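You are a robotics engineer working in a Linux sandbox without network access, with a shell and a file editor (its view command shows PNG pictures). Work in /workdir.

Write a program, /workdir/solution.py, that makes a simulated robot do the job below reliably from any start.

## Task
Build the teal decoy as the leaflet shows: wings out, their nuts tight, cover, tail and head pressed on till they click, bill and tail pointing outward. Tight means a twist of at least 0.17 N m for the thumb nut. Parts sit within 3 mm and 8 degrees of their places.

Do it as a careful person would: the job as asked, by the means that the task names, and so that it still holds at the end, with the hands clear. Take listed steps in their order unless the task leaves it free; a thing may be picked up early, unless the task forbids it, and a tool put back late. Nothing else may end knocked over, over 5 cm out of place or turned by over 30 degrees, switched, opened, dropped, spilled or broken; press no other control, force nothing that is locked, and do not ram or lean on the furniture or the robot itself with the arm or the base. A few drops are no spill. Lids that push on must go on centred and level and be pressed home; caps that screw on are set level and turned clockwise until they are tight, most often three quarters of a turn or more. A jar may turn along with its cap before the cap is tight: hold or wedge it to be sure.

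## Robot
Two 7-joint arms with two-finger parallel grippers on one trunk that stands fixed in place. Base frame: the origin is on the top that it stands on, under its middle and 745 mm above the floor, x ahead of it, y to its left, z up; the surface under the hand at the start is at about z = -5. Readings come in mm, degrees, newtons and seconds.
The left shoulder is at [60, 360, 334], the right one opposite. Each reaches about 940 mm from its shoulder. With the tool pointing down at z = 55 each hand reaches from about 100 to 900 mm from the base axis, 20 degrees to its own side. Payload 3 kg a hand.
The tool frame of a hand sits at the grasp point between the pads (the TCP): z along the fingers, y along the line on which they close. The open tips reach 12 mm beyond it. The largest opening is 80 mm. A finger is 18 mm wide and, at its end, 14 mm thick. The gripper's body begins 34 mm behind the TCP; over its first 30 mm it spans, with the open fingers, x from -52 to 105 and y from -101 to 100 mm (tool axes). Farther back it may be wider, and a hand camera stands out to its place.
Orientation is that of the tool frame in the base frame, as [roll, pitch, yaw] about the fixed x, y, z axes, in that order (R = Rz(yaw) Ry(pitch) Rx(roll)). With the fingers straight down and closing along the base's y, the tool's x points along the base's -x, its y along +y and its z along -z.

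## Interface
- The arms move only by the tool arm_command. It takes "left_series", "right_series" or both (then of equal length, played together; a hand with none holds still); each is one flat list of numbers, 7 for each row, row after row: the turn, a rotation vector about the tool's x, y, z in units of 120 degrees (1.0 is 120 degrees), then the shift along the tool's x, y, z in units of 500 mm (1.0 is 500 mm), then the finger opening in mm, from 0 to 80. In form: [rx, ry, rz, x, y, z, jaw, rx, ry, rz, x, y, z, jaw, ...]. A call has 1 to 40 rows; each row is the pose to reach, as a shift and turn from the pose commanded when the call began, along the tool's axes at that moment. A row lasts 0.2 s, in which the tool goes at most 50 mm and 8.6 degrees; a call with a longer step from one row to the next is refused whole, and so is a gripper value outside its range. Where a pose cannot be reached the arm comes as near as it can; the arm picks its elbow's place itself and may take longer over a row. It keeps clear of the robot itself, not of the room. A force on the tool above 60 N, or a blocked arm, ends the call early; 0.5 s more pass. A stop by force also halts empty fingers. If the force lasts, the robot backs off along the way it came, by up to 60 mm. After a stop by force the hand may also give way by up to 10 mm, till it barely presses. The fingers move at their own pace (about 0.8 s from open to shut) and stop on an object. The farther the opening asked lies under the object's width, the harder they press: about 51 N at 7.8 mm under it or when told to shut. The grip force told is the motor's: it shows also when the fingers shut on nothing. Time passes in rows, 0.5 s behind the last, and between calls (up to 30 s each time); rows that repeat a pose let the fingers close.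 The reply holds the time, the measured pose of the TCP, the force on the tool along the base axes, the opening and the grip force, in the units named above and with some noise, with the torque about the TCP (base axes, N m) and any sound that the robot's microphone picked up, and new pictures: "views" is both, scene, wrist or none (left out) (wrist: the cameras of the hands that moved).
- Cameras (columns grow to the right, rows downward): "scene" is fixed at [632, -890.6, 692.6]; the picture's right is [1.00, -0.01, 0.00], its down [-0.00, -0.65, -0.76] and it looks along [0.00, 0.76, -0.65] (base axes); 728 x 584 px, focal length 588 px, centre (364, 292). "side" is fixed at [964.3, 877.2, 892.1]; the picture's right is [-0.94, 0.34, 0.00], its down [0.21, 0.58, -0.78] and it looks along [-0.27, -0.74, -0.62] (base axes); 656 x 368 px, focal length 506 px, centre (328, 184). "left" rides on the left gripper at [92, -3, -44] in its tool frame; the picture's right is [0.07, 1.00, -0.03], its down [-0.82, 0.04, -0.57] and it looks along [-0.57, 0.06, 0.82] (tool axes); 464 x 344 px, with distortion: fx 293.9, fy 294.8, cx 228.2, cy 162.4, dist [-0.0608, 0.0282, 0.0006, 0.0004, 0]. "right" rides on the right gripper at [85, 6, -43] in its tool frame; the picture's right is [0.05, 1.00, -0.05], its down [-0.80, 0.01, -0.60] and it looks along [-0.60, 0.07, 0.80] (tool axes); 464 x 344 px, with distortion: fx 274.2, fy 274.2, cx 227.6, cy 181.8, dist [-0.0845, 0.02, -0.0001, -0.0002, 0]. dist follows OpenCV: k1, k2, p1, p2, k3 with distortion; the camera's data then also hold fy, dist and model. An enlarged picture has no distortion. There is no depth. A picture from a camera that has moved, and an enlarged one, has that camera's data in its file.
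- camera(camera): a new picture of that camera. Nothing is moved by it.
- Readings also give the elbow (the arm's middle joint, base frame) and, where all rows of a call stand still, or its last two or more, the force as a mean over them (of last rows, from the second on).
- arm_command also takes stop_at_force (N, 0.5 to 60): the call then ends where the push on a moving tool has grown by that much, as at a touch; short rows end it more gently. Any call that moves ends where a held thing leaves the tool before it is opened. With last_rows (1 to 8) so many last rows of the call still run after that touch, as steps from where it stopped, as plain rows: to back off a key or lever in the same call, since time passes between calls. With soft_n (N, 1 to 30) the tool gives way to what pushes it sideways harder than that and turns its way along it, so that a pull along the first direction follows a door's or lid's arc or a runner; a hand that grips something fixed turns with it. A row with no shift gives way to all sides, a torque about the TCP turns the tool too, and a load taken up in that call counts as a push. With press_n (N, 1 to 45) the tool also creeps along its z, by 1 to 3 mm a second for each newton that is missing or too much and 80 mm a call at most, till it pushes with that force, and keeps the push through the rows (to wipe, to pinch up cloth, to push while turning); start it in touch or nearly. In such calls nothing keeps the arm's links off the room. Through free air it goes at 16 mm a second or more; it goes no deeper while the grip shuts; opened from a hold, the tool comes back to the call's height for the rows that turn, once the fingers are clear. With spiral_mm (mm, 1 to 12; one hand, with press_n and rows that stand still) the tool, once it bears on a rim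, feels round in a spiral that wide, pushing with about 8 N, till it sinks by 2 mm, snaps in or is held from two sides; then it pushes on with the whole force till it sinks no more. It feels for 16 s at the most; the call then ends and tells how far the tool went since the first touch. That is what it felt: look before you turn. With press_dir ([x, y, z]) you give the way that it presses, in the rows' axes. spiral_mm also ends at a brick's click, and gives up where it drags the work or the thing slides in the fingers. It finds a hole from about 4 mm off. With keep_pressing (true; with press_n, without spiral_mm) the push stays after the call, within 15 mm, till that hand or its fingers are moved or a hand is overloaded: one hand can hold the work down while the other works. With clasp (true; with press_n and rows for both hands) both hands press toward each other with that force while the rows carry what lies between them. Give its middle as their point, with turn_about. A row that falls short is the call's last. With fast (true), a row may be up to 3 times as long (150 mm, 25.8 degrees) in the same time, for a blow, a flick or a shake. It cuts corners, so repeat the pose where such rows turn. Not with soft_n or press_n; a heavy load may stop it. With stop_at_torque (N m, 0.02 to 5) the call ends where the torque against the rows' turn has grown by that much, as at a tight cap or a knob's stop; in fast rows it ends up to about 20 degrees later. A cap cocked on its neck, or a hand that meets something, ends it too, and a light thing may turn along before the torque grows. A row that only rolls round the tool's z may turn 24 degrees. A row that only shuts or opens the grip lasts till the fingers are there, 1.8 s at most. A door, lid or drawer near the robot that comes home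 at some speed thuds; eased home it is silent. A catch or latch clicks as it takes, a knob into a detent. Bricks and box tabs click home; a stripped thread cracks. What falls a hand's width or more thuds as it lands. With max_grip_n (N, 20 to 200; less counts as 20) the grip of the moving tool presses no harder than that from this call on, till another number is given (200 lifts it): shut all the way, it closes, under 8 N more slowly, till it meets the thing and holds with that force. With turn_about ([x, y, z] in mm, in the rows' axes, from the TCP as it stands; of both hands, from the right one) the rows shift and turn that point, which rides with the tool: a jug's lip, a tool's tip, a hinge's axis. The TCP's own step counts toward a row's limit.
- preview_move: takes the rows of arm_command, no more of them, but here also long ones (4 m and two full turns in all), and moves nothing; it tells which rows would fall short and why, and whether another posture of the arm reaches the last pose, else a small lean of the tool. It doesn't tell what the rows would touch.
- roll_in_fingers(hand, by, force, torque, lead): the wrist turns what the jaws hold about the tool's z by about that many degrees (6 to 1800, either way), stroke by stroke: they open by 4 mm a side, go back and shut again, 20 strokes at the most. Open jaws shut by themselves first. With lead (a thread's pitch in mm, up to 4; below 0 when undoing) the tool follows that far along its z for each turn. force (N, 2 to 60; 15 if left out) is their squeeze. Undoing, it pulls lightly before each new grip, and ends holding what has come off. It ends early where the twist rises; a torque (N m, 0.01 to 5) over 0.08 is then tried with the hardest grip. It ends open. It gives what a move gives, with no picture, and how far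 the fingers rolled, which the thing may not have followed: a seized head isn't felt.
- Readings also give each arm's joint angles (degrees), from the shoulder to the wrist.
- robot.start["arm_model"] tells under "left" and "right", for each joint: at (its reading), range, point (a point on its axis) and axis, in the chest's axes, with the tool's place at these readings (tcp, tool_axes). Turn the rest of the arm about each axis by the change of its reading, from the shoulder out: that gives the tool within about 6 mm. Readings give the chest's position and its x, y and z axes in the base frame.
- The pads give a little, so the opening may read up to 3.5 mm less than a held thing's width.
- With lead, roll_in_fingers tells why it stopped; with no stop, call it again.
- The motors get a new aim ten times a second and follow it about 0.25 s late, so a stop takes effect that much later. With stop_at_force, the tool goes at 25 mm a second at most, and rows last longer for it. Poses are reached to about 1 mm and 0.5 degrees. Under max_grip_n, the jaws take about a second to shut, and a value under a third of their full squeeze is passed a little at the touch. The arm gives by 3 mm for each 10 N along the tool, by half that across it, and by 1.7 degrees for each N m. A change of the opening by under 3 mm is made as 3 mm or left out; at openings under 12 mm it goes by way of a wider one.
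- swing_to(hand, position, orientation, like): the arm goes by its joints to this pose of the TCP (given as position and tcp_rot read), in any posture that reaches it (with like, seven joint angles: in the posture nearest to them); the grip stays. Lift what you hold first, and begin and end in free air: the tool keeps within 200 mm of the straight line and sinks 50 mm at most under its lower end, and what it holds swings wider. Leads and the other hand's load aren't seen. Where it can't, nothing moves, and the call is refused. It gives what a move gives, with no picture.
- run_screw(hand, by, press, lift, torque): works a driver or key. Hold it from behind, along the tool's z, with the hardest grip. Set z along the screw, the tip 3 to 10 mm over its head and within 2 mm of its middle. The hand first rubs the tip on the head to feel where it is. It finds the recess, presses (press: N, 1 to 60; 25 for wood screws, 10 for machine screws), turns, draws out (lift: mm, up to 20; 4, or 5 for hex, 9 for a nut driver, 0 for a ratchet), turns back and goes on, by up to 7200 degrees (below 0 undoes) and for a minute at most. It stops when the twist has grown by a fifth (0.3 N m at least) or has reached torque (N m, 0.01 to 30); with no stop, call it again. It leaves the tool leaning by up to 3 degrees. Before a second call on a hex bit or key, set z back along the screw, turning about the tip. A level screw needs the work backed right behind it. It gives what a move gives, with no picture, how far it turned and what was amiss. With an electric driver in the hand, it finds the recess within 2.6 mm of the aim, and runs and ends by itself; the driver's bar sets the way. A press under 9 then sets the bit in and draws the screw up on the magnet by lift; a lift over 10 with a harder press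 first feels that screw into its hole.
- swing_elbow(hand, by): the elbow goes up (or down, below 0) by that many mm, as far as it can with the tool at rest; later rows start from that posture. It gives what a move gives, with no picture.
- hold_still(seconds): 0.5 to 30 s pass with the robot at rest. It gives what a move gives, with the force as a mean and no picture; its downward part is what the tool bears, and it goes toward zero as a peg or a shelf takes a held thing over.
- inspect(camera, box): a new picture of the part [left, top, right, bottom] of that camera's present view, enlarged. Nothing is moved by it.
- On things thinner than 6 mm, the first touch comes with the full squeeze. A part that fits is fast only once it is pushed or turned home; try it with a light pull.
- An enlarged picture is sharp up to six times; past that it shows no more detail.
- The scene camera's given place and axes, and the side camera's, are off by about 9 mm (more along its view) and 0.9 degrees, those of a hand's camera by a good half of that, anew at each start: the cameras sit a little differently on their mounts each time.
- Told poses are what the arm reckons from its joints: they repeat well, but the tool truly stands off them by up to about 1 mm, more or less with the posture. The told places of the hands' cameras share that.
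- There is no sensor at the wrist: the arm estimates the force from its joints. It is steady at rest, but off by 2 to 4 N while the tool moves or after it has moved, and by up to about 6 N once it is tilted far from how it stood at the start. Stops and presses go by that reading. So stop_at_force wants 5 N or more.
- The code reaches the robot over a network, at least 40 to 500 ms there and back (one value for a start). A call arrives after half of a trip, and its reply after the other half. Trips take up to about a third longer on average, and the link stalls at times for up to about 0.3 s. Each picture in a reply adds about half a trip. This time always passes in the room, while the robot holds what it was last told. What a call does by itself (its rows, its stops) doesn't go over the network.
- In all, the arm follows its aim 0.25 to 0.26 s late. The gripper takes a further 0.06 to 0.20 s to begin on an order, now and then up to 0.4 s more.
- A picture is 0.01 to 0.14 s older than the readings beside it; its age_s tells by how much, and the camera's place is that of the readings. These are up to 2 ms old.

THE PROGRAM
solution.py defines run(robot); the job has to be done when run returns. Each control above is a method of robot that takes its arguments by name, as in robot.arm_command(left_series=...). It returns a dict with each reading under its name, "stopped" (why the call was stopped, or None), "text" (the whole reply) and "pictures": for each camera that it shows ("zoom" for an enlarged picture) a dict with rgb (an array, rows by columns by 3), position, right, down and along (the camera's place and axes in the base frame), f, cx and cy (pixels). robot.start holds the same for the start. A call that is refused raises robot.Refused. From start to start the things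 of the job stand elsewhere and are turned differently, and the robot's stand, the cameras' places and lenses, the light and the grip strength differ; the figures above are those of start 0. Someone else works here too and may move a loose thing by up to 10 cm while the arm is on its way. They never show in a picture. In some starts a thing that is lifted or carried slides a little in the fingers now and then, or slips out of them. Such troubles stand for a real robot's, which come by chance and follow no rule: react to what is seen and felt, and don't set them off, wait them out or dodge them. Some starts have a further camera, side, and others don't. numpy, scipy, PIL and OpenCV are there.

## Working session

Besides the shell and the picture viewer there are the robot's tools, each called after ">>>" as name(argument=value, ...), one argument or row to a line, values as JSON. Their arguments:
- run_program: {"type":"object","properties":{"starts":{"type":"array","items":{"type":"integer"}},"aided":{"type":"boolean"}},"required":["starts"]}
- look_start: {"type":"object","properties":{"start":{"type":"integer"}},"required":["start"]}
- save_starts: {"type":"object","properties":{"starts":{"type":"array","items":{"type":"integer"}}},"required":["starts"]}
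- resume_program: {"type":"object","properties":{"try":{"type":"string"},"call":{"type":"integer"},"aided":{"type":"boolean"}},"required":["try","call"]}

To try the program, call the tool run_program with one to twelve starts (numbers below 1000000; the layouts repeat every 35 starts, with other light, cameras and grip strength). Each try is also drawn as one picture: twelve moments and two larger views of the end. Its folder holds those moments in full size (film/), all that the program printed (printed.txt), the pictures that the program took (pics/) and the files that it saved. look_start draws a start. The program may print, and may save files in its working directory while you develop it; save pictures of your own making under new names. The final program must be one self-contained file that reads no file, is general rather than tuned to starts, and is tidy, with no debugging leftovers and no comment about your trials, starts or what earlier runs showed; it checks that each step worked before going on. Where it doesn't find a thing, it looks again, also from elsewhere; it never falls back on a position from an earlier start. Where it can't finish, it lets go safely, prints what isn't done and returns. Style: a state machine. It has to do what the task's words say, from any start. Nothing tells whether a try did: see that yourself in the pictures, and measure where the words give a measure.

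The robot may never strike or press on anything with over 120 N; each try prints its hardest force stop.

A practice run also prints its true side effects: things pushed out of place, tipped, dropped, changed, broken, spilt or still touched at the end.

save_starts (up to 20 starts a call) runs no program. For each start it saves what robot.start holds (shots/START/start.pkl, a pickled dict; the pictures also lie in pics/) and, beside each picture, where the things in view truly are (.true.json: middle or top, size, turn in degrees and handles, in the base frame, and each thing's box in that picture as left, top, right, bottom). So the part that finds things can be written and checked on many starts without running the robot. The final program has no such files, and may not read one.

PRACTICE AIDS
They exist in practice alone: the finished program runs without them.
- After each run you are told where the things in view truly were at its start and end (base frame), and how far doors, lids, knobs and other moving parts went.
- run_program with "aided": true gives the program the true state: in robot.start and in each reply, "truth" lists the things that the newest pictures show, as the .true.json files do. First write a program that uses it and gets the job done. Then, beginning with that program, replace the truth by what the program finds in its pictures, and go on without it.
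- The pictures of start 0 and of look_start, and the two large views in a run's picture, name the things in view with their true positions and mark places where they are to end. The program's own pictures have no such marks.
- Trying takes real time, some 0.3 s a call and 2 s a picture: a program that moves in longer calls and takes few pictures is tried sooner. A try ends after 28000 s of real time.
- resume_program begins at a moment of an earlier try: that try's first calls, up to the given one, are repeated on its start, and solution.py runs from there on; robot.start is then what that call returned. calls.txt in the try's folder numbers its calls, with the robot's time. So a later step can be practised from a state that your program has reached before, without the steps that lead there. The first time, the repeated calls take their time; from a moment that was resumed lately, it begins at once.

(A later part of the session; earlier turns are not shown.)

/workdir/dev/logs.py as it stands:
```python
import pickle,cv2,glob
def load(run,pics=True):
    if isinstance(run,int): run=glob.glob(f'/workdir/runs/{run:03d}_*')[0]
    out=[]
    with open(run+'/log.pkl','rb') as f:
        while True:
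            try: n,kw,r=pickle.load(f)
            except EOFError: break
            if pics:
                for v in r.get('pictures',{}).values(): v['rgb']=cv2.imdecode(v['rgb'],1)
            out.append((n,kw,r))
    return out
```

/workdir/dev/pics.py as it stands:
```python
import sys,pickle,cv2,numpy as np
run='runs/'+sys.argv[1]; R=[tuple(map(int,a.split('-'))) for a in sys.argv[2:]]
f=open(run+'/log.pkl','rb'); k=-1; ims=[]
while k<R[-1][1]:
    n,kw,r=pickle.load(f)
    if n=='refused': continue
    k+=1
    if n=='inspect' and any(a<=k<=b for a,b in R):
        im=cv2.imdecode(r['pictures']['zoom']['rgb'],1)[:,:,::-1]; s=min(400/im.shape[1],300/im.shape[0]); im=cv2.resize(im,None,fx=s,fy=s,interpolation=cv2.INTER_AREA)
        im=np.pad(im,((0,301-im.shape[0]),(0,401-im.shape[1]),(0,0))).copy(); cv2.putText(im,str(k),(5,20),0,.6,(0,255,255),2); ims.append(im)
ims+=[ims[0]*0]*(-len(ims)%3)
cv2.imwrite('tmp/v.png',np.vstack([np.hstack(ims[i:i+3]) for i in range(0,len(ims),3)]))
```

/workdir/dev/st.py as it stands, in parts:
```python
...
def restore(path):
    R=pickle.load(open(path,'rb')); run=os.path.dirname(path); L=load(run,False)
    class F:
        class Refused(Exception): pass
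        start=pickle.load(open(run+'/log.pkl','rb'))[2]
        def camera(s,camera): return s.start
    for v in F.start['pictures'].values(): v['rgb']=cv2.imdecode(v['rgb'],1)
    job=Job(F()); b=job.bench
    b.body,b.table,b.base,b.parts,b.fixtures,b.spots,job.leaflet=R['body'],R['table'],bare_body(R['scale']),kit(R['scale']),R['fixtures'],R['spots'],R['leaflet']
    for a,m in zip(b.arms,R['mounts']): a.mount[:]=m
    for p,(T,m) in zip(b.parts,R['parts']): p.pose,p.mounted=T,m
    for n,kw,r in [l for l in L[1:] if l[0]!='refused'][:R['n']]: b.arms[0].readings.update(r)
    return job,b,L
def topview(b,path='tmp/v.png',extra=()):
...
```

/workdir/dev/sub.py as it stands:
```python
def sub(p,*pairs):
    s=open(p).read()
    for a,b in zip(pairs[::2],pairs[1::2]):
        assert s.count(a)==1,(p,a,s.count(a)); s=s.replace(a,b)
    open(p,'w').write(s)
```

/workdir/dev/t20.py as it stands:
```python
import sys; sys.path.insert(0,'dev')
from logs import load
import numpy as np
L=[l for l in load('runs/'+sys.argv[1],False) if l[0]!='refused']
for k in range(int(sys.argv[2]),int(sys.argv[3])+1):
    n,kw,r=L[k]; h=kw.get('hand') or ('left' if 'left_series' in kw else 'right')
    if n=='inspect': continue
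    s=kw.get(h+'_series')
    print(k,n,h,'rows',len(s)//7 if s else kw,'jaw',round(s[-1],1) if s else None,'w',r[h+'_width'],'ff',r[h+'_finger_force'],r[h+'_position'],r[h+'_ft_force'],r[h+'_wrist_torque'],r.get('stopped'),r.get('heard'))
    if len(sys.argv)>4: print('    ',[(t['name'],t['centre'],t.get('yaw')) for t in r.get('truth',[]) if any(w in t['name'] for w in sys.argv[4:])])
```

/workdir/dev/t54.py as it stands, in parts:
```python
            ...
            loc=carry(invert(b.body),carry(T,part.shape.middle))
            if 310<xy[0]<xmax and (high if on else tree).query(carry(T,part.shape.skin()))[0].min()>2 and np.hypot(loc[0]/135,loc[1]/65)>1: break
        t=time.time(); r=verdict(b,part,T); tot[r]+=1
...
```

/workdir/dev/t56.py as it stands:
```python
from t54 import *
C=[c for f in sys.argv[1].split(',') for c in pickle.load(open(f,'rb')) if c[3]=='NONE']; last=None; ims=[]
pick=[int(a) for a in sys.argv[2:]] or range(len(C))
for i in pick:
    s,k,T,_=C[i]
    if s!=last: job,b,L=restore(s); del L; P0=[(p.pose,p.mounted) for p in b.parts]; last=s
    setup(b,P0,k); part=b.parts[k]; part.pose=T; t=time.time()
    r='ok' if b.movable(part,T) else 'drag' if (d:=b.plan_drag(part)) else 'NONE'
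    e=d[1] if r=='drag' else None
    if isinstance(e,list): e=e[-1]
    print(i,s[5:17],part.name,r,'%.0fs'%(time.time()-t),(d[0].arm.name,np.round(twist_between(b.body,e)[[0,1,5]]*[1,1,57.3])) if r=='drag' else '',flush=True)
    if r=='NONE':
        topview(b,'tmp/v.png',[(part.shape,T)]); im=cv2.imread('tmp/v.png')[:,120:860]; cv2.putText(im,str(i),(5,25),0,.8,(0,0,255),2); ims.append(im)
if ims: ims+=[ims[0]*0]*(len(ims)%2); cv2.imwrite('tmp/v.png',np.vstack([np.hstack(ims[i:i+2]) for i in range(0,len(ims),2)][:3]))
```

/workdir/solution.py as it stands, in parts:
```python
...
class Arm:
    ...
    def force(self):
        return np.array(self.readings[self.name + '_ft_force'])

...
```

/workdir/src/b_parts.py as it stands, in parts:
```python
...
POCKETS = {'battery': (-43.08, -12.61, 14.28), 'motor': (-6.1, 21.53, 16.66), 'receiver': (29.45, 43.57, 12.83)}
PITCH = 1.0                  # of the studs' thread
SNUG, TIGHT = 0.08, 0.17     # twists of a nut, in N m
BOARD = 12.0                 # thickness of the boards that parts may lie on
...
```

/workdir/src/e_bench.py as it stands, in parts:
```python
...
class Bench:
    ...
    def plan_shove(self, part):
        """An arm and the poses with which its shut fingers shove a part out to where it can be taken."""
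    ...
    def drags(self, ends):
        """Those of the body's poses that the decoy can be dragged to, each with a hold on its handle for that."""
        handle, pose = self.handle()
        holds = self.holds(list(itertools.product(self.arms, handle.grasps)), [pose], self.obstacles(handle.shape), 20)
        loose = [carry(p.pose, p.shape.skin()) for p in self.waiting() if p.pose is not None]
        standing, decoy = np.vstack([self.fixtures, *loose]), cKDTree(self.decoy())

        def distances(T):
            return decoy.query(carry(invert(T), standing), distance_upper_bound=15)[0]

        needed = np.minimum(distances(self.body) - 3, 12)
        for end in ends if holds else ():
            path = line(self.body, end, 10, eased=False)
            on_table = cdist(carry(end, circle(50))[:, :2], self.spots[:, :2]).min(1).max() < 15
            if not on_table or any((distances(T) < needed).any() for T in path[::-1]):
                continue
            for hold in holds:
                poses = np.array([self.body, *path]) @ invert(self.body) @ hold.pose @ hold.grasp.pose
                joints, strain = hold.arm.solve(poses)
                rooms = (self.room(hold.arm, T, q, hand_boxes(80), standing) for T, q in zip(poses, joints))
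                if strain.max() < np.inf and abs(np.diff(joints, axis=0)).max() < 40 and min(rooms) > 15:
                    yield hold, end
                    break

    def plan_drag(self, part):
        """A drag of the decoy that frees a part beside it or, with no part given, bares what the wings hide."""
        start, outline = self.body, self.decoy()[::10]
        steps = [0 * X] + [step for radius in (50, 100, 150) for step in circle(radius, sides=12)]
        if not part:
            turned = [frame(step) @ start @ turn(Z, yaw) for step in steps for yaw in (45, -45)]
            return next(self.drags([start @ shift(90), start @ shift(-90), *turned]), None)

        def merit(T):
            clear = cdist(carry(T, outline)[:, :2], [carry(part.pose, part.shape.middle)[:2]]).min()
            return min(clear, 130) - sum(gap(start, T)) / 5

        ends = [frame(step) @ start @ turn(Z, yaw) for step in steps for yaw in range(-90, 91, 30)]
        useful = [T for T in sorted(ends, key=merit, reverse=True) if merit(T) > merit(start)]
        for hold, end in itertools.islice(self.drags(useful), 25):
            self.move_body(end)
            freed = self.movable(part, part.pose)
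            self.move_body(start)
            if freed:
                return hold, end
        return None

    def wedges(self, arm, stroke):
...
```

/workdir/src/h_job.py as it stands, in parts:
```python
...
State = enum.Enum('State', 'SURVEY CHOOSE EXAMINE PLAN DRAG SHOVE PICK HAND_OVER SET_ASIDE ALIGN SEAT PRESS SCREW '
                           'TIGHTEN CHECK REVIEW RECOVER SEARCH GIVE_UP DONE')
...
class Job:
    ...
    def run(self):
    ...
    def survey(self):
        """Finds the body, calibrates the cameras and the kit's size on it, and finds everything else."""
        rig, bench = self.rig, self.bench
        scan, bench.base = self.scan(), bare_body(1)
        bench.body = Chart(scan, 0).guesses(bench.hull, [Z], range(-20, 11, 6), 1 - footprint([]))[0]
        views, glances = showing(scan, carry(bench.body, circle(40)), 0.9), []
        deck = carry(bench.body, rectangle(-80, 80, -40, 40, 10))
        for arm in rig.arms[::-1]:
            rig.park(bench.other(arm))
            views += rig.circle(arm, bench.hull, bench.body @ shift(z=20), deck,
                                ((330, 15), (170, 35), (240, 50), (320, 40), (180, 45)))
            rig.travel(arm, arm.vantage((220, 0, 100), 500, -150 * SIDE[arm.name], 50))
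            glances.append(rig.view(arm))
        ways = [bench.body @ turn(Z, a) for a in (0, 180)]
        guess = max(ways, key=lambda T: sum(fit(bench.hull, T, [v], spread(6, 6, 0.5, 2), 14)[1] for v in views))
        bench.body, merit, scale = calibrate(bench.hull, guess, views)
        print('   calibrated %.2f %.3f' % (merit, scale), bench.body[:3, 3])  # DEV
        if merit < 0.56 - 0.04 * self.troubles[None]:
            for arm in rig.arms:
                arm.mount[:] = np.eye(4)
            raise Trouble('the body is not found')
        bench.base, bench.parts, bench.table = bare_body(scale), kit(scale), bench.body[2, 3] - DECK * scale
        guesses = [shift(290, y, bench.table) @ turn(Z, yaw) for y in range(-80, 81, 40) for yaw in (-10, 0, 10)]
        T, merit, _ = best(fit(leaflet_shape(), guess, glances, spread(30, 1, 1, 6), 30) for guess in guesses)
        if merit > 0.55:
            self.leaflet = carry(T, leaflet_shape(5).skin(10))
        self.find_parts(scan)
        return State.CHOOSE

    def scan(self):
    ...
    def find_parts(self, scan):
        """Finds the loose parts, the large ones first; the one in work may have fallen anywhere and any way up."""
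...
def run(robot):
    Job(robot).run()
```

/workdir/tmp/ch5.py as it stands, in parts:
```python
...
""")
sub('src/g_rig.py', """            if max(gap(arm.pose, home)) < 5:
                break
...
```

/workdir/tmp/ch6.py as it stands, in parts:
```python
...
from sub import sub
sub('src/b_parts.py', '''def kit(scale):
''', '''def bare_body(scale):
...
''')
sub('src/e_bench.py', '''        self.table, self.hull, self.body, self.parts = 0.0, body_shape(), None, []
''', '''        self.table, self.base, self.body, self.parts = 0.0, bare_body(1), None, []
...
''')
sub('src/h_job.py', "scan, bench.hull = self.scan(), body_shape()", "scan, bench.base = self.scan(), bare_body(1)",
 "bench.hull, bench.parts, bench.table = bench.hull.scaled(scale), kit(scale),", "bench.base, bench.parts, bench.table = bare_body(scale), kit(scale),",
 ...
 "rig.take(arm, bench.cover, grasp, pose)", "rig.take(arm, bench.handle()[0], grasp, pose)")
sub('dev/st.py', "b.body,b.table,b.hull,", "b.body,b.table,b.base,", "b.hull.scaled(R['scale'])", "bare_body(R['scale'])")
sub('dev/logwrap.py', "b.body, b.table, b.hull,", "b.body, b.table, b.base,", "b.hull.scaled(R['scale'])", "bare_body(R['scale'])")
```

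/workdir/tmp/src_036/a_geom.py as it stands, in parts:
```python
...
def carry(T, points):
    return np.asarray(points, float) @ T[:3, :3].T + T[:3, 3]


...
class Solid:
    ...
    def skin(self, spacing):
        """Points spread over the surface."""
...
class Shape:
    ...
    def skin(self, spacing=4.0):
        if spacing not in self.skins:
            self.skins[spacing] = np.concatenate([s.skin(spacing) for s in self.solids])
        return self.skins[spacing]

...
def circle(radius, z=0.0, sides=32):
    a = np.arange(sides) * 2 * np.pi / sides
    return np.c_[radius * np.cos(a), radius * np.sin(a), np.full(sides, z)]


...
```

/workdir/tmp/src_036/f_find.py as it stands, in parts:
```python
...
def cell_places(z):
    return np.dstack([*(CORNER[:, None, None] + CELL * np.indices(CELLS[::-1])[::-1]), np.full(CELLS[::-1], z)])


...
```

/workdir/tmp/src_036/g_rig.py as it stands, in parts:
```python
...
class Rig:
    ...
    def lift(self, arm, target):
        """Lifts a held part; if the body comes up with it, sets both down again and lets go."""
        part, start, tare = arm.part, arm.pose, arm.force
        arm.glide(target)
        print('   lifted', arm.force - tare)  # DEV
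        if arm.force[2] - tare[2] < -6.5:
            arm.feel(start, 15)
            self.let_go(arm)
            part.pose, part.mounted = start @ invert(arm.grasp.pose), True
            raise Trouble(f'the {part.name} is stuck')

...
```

View /workdir/tmp/v.png

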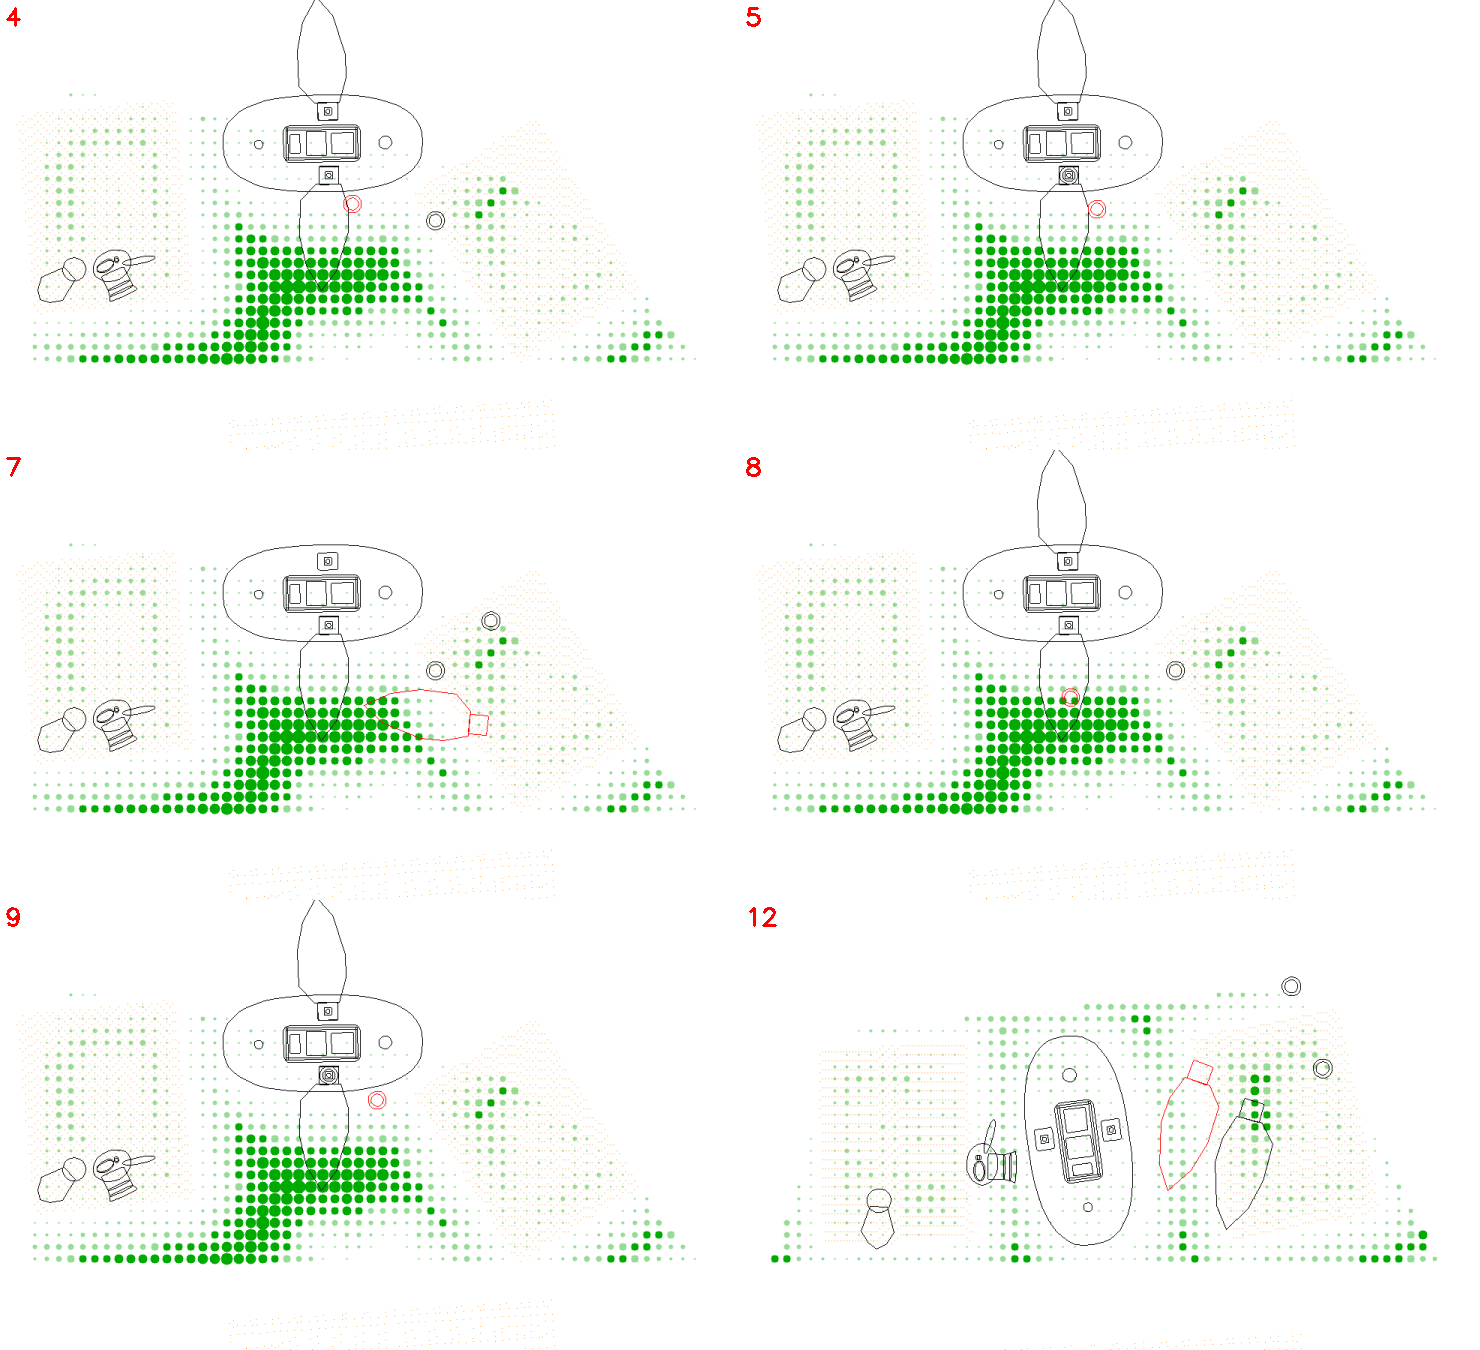

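```bash
cd /workdir && grep -n "def circle" -A4 src/a_geom.py; grep -n "def girth" -A5 src/a_geom.py; cat > tmp/ch7.py <<'EOF'
import sys; sys.path.insert(0,'dev')
from sub import sub
sub('src/b_parts.py', '''PITCH = 1.0 ''', '''FOOT = circle(1) * [115, 56, 0]   # where the body rests on the table
PITCH = 1.0 ''')
sub('src/e_bench.py', "carry(end, circle(50))", "carry(end, 0.85 * FOOT)")
sub('src/h_job.py', '''        self.find_parts(scan)
        return State.CHOOSE
''', '''        self.sites.extend(carry(bench.body, FOOT)[:, :2])
        self.find_parts(scan)
        return State.CHOOSE
''')
sub('dev/st.py', "    return job,b,L", """    if int(run.split('/')[-1][:3])<37:
        from scipy.spatial import Delaunay
        G=cell_places(b.table)[::8,::8].reshape(-1,3); G=G[Delaunay(np.vstack([b.spots[:,:2],carry(b.body,FOOT)[:,:2]])).find_simplex(G[:,:2])>=0]
        G=G[cdist(G[:,:2],b.spots[:,:2]).min(1)>1]; b.spots=np.vstack([b.spots,np.c_[G,np.zeros(len(G))]])
    return job,b,L""")
EOF
python3 tmp/ch7.py; OMP_NUM_THREADS=1 python3 dev/t56.py tmp/hard.pkl
```

```text
237:def circle(radius, z=0.0, sides=32):
238-    a = np.arange(sides) * 2 * np.pi / sides
239-    return np.c_[radius * np.cos(a), radius * np.sin(a), np.full(sides, z)]
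240-
241-
210:    def girth(self):
211-        """The widest ring of all its solids."""
212-        return max((ring for s in self.solids for ring in s.rings), key=lambda ring: np.ptp(ring, axis=0).sum())
213-
214-    def hides(self, points, eye, margin=-0.12):
215-        return np.any([s.hides(points, eye, margin) for s in self.solids], axis=0)
0 036_start230 battery drag 7s ('right', array([-43., -25.,  60.]))
1 036_start230 receiver drag 6s ('right', array([-43., -25.,  90.]))
2 036_start230 battery drag 1s ('right', array([-43., -25.,  60.]))
3 036_start231 left wing drag 6s ('left', array([-25.,  43., -60.]))
4 036_start231 right nut drag 24s ('left', array([ 0., 50.,  0.]))
5 036_start231 left nut NONE 2s 
6 036_start231 cover drag 1s ('left', array([-43., -25.,  60.]))
7 036_start231 left wing NONE 1s 
8 036_start231 right nut NONE 6s 
9 036_start231 left nut drag 25s ('left', array([ 0., 50.,  0.]))
10 036_start234 cover drag 2s ('right', array([-50., -87.,   0.]))
11 036_start234 receiver drag 7s ('right', array([-50., -87.,   0.]))
12 036_start235 right wing NONE 1s 
13 036_start236 cover drag 1s ('left', array([ 0.,  0., 30.]))
14 036_start237 tail drag 1s ('right', array([-130.,  -75.,    0.]))
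```

```bash
cd /workdir && cat > tmp/ch8.py <<'EOF'
import sys; sys.path.insert(0,'dev')
from sub import sub
sub('src/b_parts.py', '''FOOT = circle(1) * [115, 56, 0]   # where the body rests on the table
''', '''FOOT = circle(55)            # the patch of table that the body rests on, however it is turned
''')
sub('src/e_bench.py', "carry(end, 0.85 * FOOT)", "carry(end, FOOT)")
sub('dev/t54.py', "if 310<xy[0]<xmax and", "S=carry(T,part.shape.skin()); S=S[S[:,2]<b.table+BOARD-1]\n            if (on or boards.query(S[:,:2])[0].min()>3) and 310<xy[0]<xmax and")
EOF
python3 tmp/ch8.py; OMP_NUM_THREADS=1 python3 dev/t56.py tmp/hard.pkl 3 4 5 6 8 9 &
export OMP_NUM_THREADS=1 OPENBLAS_NUM_THREADS=1
(timeout 1500 python3 dev/t54.py 3 30 036_start231 036_start233 036_start232 032_start224 032_start225 032_start226 > tmp/w3.txt 2>&1 &
timeout 1500 python3 dev/t54.py 4 30 031_start218 031_start219 031_start220 031_start221 031_start222 031_start223 > tmp/w4.txt 2>&1; wait); grep -h "NONE\|Counter\|Error" tmp/w3.txt tmp/w4.txt
```

```text
3 036_start231 left wing drag 9s ('left', array([  0.,  50., -60.]))
4 036_start231 right nut drag 40s ('left', array([ 0., 50.,  0.]))
5 036_start231 left nut NONE 7s 
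6 036_start231 cover drag 2s ('left', array([  0.,   0., -60.]))
8 036_start231 right nut drag 8s ('left', array([  0., 100.,  90.]))
9 036_start231 left nut drag 39s ('left', array([ 0., 50.,  0.]))
Still running in the background as job /tmp/bash_jobs.1000/72e5fa440fb9 (pid 12363).
```

```bash
cd /workdir && tail -n +7 /tmp/bash_jobs.1000/72e5fa440fb9/stdout; OMP_NUM_THREADS=1 python3 dev/t56.py tmp/cases_w3.pkl,tmp/cases_w4.pkl
```

```text
Counter({'ok': 144, 'drag': 30, 'way': 5, 'shove': 1})
031_start219 left wing NONE at [ 502. -117.] board False on body [-54. 162.] up [ 0.  0. -1.] picks 0 34s
031_start220 tail NONE at [596. 238.] board False on body [ -79. -101.] up [ 0.2  0.  -1. ] picks 0 24s
Counter({'ok': 136, 'drag': 34, 'shove': 5, 'way': 3, 'NONE': 2})
0 031_start219 left wing NONE 3s 
1 031_start220 tail NONE 7s 
```

View /workdir/tmp/v.png

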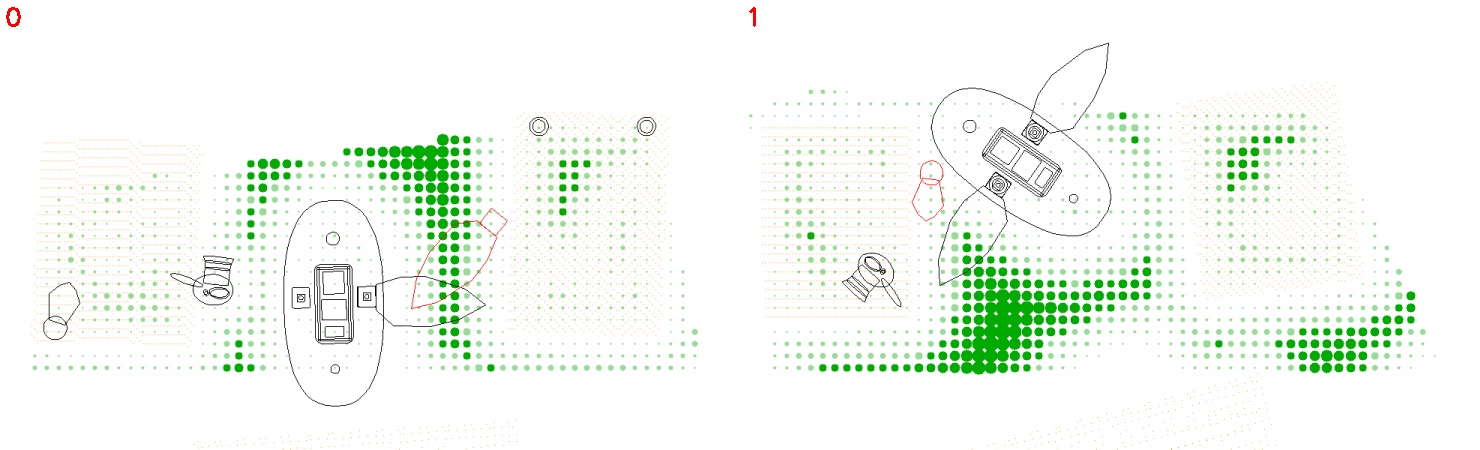

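```bash
cd /workdir && cat > tmp/ch9.py <<'EOF'
import sys; sys.path.insert(0,'dev')
from sub import sub
sub('src/e_bench.py', '''        for hold, end in itertools.islice(self.drags(useful), 25):
''', '''        drags = list(itertools.islice(self.drags(useful), 25))
        for hold, end in drags:
''', '''                return hold, end
        return None
''', '''                return hold, end
        return drags[0] if drags and not self.plan_shove(part) else None   # this at least makes room for a shove
''')
EOF
python3 tmp/ch9.py; cat > tmp/mk.py <<'EOF'
import sys; sys.path.insert(0,'dev')
from st import *
job,b,L=restore('runs/036_start230/state_163.pkl')
R=pickle.load(open('runs/036_start230/state_163.pkl','rb')); R['spots']=b.spots
pickle.dump(R,open('tmp/s163.pkl','wb'))
EOF
python3 tmp/mk.py; python3 dev/build.py logwrap tmp/s163.pkl
```

```text
2215 lines
```

>>> resume_program(
  try="036_start230",
  call=163,
)

```text
start 230: the program ran to its end; ended at 2076 s after 552 calls; force stops 0; side effects: none; picture: runs/037_start230/film.png
truly, at the start (base frame, mm): teal decoy body middle [627.0, 53.0, 39.0], turned 95.0 degrees; decoy battery pack middle [628.0, 327.0, 31.0], turned 179.0 degrees; wing motor middle [580.0, 450.0, 25.0], turned 132.0 degrees; remote receiver middle [575.0, 258.0, 20.0], turned 143.0 degrees; decoy wing middle [527.0, -234.0, 8.0], turned -74.0 degrees; decoy wing middle [680.0, -153.0, 2.0], turned -71.0 degrees; back cover middle [530.0, 367.0, 14.0], turned -99.0 degrees; thumb nut middle [640.0, -277.0, 9.0], turned 164.0 degrees; thumb nut middle [536.0, -163.0, 9.0], turned -125.0 degrees; decoy tail middle [427.0, 435.0, 18.0], turned 18.0 degrees; decoy head middle [427.0, 256.0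, 12.0], turned -49.0 degrees; orange parts board middle [526.0, 358.0, -4.0], turned 87.0 degrees; wing board middle [567.0, -196.0, -2.0], turned 84.0 degrees; orange t-shirt middle [446.0, 711.0, 18.0], its own corners (two of the hem, then the upper outer ends) [[506.0, 590.0, -8.0], [450.0, 811.0, -9.0], [354.0, 695.0, -6.0], [412.0, 630.0, -9.0]], the middle of its top edge [365.0, 727.0, 3.0], 18% lying open
truly, at the end (base frame, mm): teal decoy body middle [616.0, 32.0, 39.0], turned 129.0 degrees; decoy battery pack middle [634.0, 11.0, 44.0], turned 129.0 degrees; wing motor middle [611.0, 39.0, 50.0], turned 128.0 degrees; remote receiver middle [592.0, 62.0, 55.0], turned 129.0 degrees; decoy wing middle [525.0, -41.0, 70.0], turned 128.0 degrees; decoy wing middle [707.0, 106.0, 70.0], turned 129.0 degrees; back cover middle [616.0, 33.0, 67.0], turned -51.0 degrees; thumb nut middle [656.0, 54.0, 84.0], turned 54.0 degrees; thumb nut middle [587.0, -1.0, 84.0], turned -21.0 degrees; decoy tail middle [545.0, 120.0, 71.0], turned 129.0 degrees; decoy head middle [682.0, -50.0, 88.0], turned 129.0 degrees; orange t-shirt middle [446.0, 711.0, 18.0], its own corners (two of the hem, then the upper outer ends) [[506.0, 590.0, -8.0], [450.0, 811.0, -9.0], [354.0, 695.0, -6.0], [412.0, 630.0, -9.0]], the middle of its top edge [365.0, 727.0, 3.0], 18% lying open; orange parts board middle [526.0, 358.0, -4.0], turned 87.0 degrees
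troubles 2 | The decoy is built. | real 1690 cpu 90 MB 354
```

```bash
cd /workdir && grep -v "   press\|body merit\|roll_in\|   found" runs/037_start230/out.txt | cut -c1-170 | head -50; python3 dev/sum.py 037 | cut -c1-200; sed -n '/PICK left wing/,/CHOOSE/p' runs/036_start234/out.txt | grep -v "   found" | cut -c1-170 | head -30
```

```text
SURVEY   #165 t=0
CHOOSE   #165 t=0
EXAMINE receiver  #165 t=0
   examined 0.79 [591.96 226.55  -2.15] 90.3
PLAN receiver  #169 t=368
DRAG receiver  #169 t=368
   drag right [-25.   -43.3    0.    -0.06  -0.08  59.69] 17.82024353558737
   took 27.4 27.7 [-0.7  0.3  0.5] [0.54 0.25]
      [176 arm_command] stopped in row 11 (right hand): the force on the tool changed by as much as was asked; the commanded pose now lies on the row's line, as far along
RECOVER receiver  #178 t=402
   body anew [0.52 0.3  0.52 0.3  0.52 0.3  0.52 0.31] [ 0.36 -0.14  0.08  0.   -0.    0.2 ]
SEARCH receiver  #185 t=424
CHOOSE receiver  #216 t=452
EXAMINE receiver  #216 t=452
   examined 0.81 [591.9  226.52  -1.86] 90.2
PLAN receiver  #220 t=477
   plan True [('left', 2.5, 2.2, 0), ('left', 2.6, 1.9, 0)]
PICK receiver  #220 t=477
   last look 0.82 [-0.11  0.05 -0.06 -0.06 -0.03 -0.08]
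   took 34.4 35.4 [-0.2  0.7 -0.3] [0.2  0.32]
   lifted [-1.   0.7 -1.6]
SET_ASIDE receiver  #226 t=490
      [229 arm_command] stopped in row 18 (left hand): the force on the tool changed by as much as was asked; the commanded pose now lies on the row's line, as far along 
CHOOSE receiver  #231 t=504
EXAMINE receiver  #231 t=504
   examined 0.80 [419.87 -20.96  -2.34] 90.4
PLAN receiver  #236 t=521
   plan False [('left', 1.7, 1.8, 0), ('right', 2.4, 4.9, 39), ('right', 2.4, 4.9, 0)]
PICK receiver  #236 t=521
   last look 0.82 [ 0.52  0.42  0.55  0.   -0.14  0.08]
   took 24.6 25.5 [-0.7  0.1 -1.3] [0.53 0.38]
   lifted [-0.9  0.4 -0.3]
HAND_OVER receiver  #245 t=547
   held merit - 0.79 [-0.4  -0.23  1.08 -0.24 -0.2  -0.59]
   took 24.6 25.5 [ 3.  -1.5  0.7] [0.49 0.22]
ALIGN receiver  #257 t=582
   held merit - 0.80 [ 0.71  0.21 -0.71  0.56 -0.24  0.46]
SEAT receiver  #262 t=595
      [263 arm_command] stopped in row 16 (right hand): the force on the tool changed by as much as was asked; the commanded pose now lies on the row's line, as far along
   short 16.4 [0.7 0.6 0.3] [ 0.32  0.2  16.4 ]
      [268 arm_command] stopped in row 8 (right hand): the force on the tool changed by as much as was asked; the commanded pose now lies on the row's line, as far along 
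   short 0.0 [0.5 1.  1. ] [-0.38  0.5   0.  ]
CHECK receiver  #270 t=608
   check 0.62 [ 0.85  0.55  0.12  0.03 -0.13  0.26]
CHOOSE receiver  #275 t=624
EXAMINE cover  #275 t=624
   examined 0.85 [529.67 368.04  15.43] 0.1
PLAN cover  #281 t=642
   plan False [('left', 1.3, 7.5, 0), ('left', 1.5, 4.3, 0)]
PICK cover  #281 t=642
== 037_start230
  cal -1.00 found 0.57 exam 0.65 last 0.01 body 0.48 held 0.57 check 0.60 | handovers 3 asides 2 shoves 0 doubtful 0 presses 2 screws 2
   PICK left nut  #457 t=1298 -> the left nut is not where it was
   PICK left nut  #507 t=1395 -> the left nut slipped out of the right hand
   tighten  right nut  #420 t=1148 wedged True rose ['45.0', '45.0', '45.0', '45.0', '45.0', '45.0', '45.0', '45.0', '45.0', '10.0', '1.0'] body turned -0.6
   tighten  left nut  #594 t=1737 wedged True rose ['45.0', '45.0', '45.0', '45.0', '45.0', '45.0', '45.0', '20.0', '10.0'] body turned -1.2
PICK left wing  #311 t=785
   last look 0.76 [-0.12 -0.61  0.24 -0.06 -0.03  0.11]
   took 25.4 26.1 [-0.7 -0.2  4.6] [3.   0.43]
   lifted [-0.1  0.  -7.2]
Trouble: the left wing is stuck
RECOVER left wing  #320 t=804
   body anew [0.48 0.33 0.48 0.34 0.33 0.48 0.48 0.32] [ 0.2   0.81 -0.57 -0.01 -0.    0.04]
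CHECK left wing  #327 t=830
   body merit 0.34 [-0.22  0.12 -0.    0.    0.   -0.07]
   body merit 0.51 [-0.02 -0.57 -0.14 -0.    0.    0.04]
   check 0.73 [-10.89 359.27 -56.31   0.19  -1.45  19.36]
PLAN left wing  #334 t=857
   plan False [('right', 1.0, 4.4, 5), ('right', 1.4, 2.9, 5)]
PICK left wing  #334 t=857
   last look 0.71 [ 0.13 -0.08 -0.16  0.03 -0.1   0.12]
      [338 arm_command] stopped in row 12 (right hand): the force on the tool changed by as much as was asked; the commanded pose now lies on the row's line, as far along
   took 25.4 26.1 [-0.1 -0.5 -1.2] [3.61 0.48]
   lifted [ 0.8 -0.7 -1.3]
ALIGN left wing  #340 t=870
   body merit 0.55 [-0.88  0.65 -0.02 -0.01 -0.   -0.22]
   body merit 0.67 [ 0.2  -0.59  0.04 -0.    0.    0.16]
   held merit - 0.72 [-0.37  0.56  0.37  0.23  2.13 -0.49]
SEAT left wing  #347 t=890
      [348 arm_command] stopped in row 21 (right hand): the force on the tool changed by as much as was asked; the commanded pose now lies on the row's line, as far along
   short -0.4 [0.5 0.1 1.3] [-0.22  0.04 -0.41]
CHECK left wing  #350 t=898
   body merit 0.57 [ 0.4   0.28  0.25 -0.   -0.01 -0.05]
   body merit 0.56 [ 0.05 -0.23 -0.36  0.   -0.01  0.06]
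   check 0.72 [ 0.07  0.21  0.42  3.27 -0.26  0.15]
CHOOSE left wing  #355 t=913
```

```bash
cd /workdir && python3 dev/t20.py 037_start230 10 16 | cut -c1-200;  python3 dev/pics.py 037_start230 17-22; for r in 224 225 226 227 228; do grep -A3 "   drag" runs/032_start$r/out.txt | grep -c stopped; done
```

```text
10 arm_command right rows 1 jaw 43.7 w 44.0 ff 0.0 [584.3, 41.3, 114.1] [-0.9, 0.5, 0.7] [-0.15, -0.09, 0.09] None None
11 arm_command right rows 12 jaw 43.7 w 44.0 ff 0.0 [583.6, 41.4, 69.6] [-0.3, 0.1, 0.4] [-0.06, -0.05, 0.16] None None
12 arm_command right rows 3 jaw 0.0 w 27.4 ff 36.0 [583.6, 41.2, 69.7] [-0.7, 0.3, 0.5] [-0.64, -0.16, 0.05] None None
13 arm_command right rows 15 jaw 0.0 w 27.4 ff 36.2 [587.4, -2.2, 69.0] [-2.5, -0.7, 0.8] [-0.21, -0.42, 0.3] stopped in row 11 (right hand): the force on the tool changed by as much as was asked; the
14 arm_command right rows 3 jaw 33.7 w 33.5 ff 0.1 [587.5, -2.2, 68.9] [-0.5, -0.5, 1.1] [0.03, 0.02, 0.19] None None
15 arm_command right rows 2 jaw 33.7 w 33.5 ff 0.1 [587.7, -1.6, 114.0] [0.1, -0.3, 1.1] [-0.08, 0.02, 0.13] None None
16 arm_command right rows 25 jaw 33.7 w 33.5 ff 0.0 [470.6, -539.9, 300.4] [-0.2, 0.1, -0.2] [0.0, 0.05, 0.14] None None
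0
0
0
0
0
```

View /workdir/tmp/v.png

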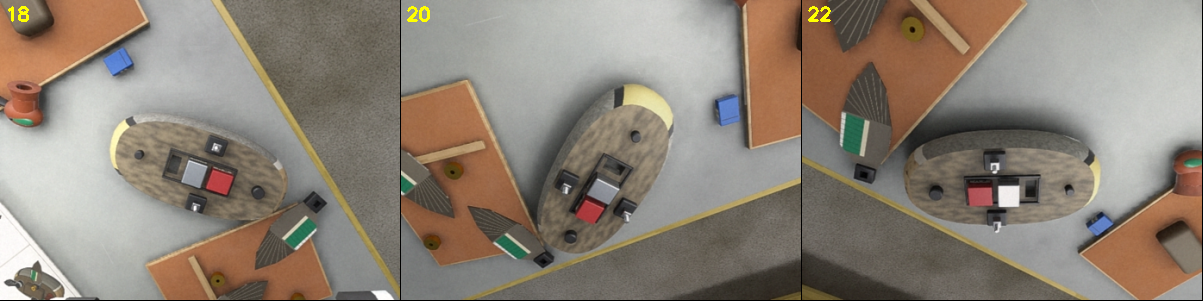

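```bash
cd /workdir && cat > tmp/ch10.py <<'EOF'
import sys; sys.path.insert(0,'dev')
from sub import sub
sub('src/g_rig.py', "if arm.force[2] - tare[2] < -6.5:", "if arm.force[2] - min(tare[2], 1) < -6.5:")
EOF
python3 tmp/ch10.py; rm -rf tmp/src_038 && cp -r src tmp/src_038 && python3 dev/build.py && awk 'length>120' solution.py && python3 dev/build.py logwrap
```

```text
2141 lines
2215 lines
```

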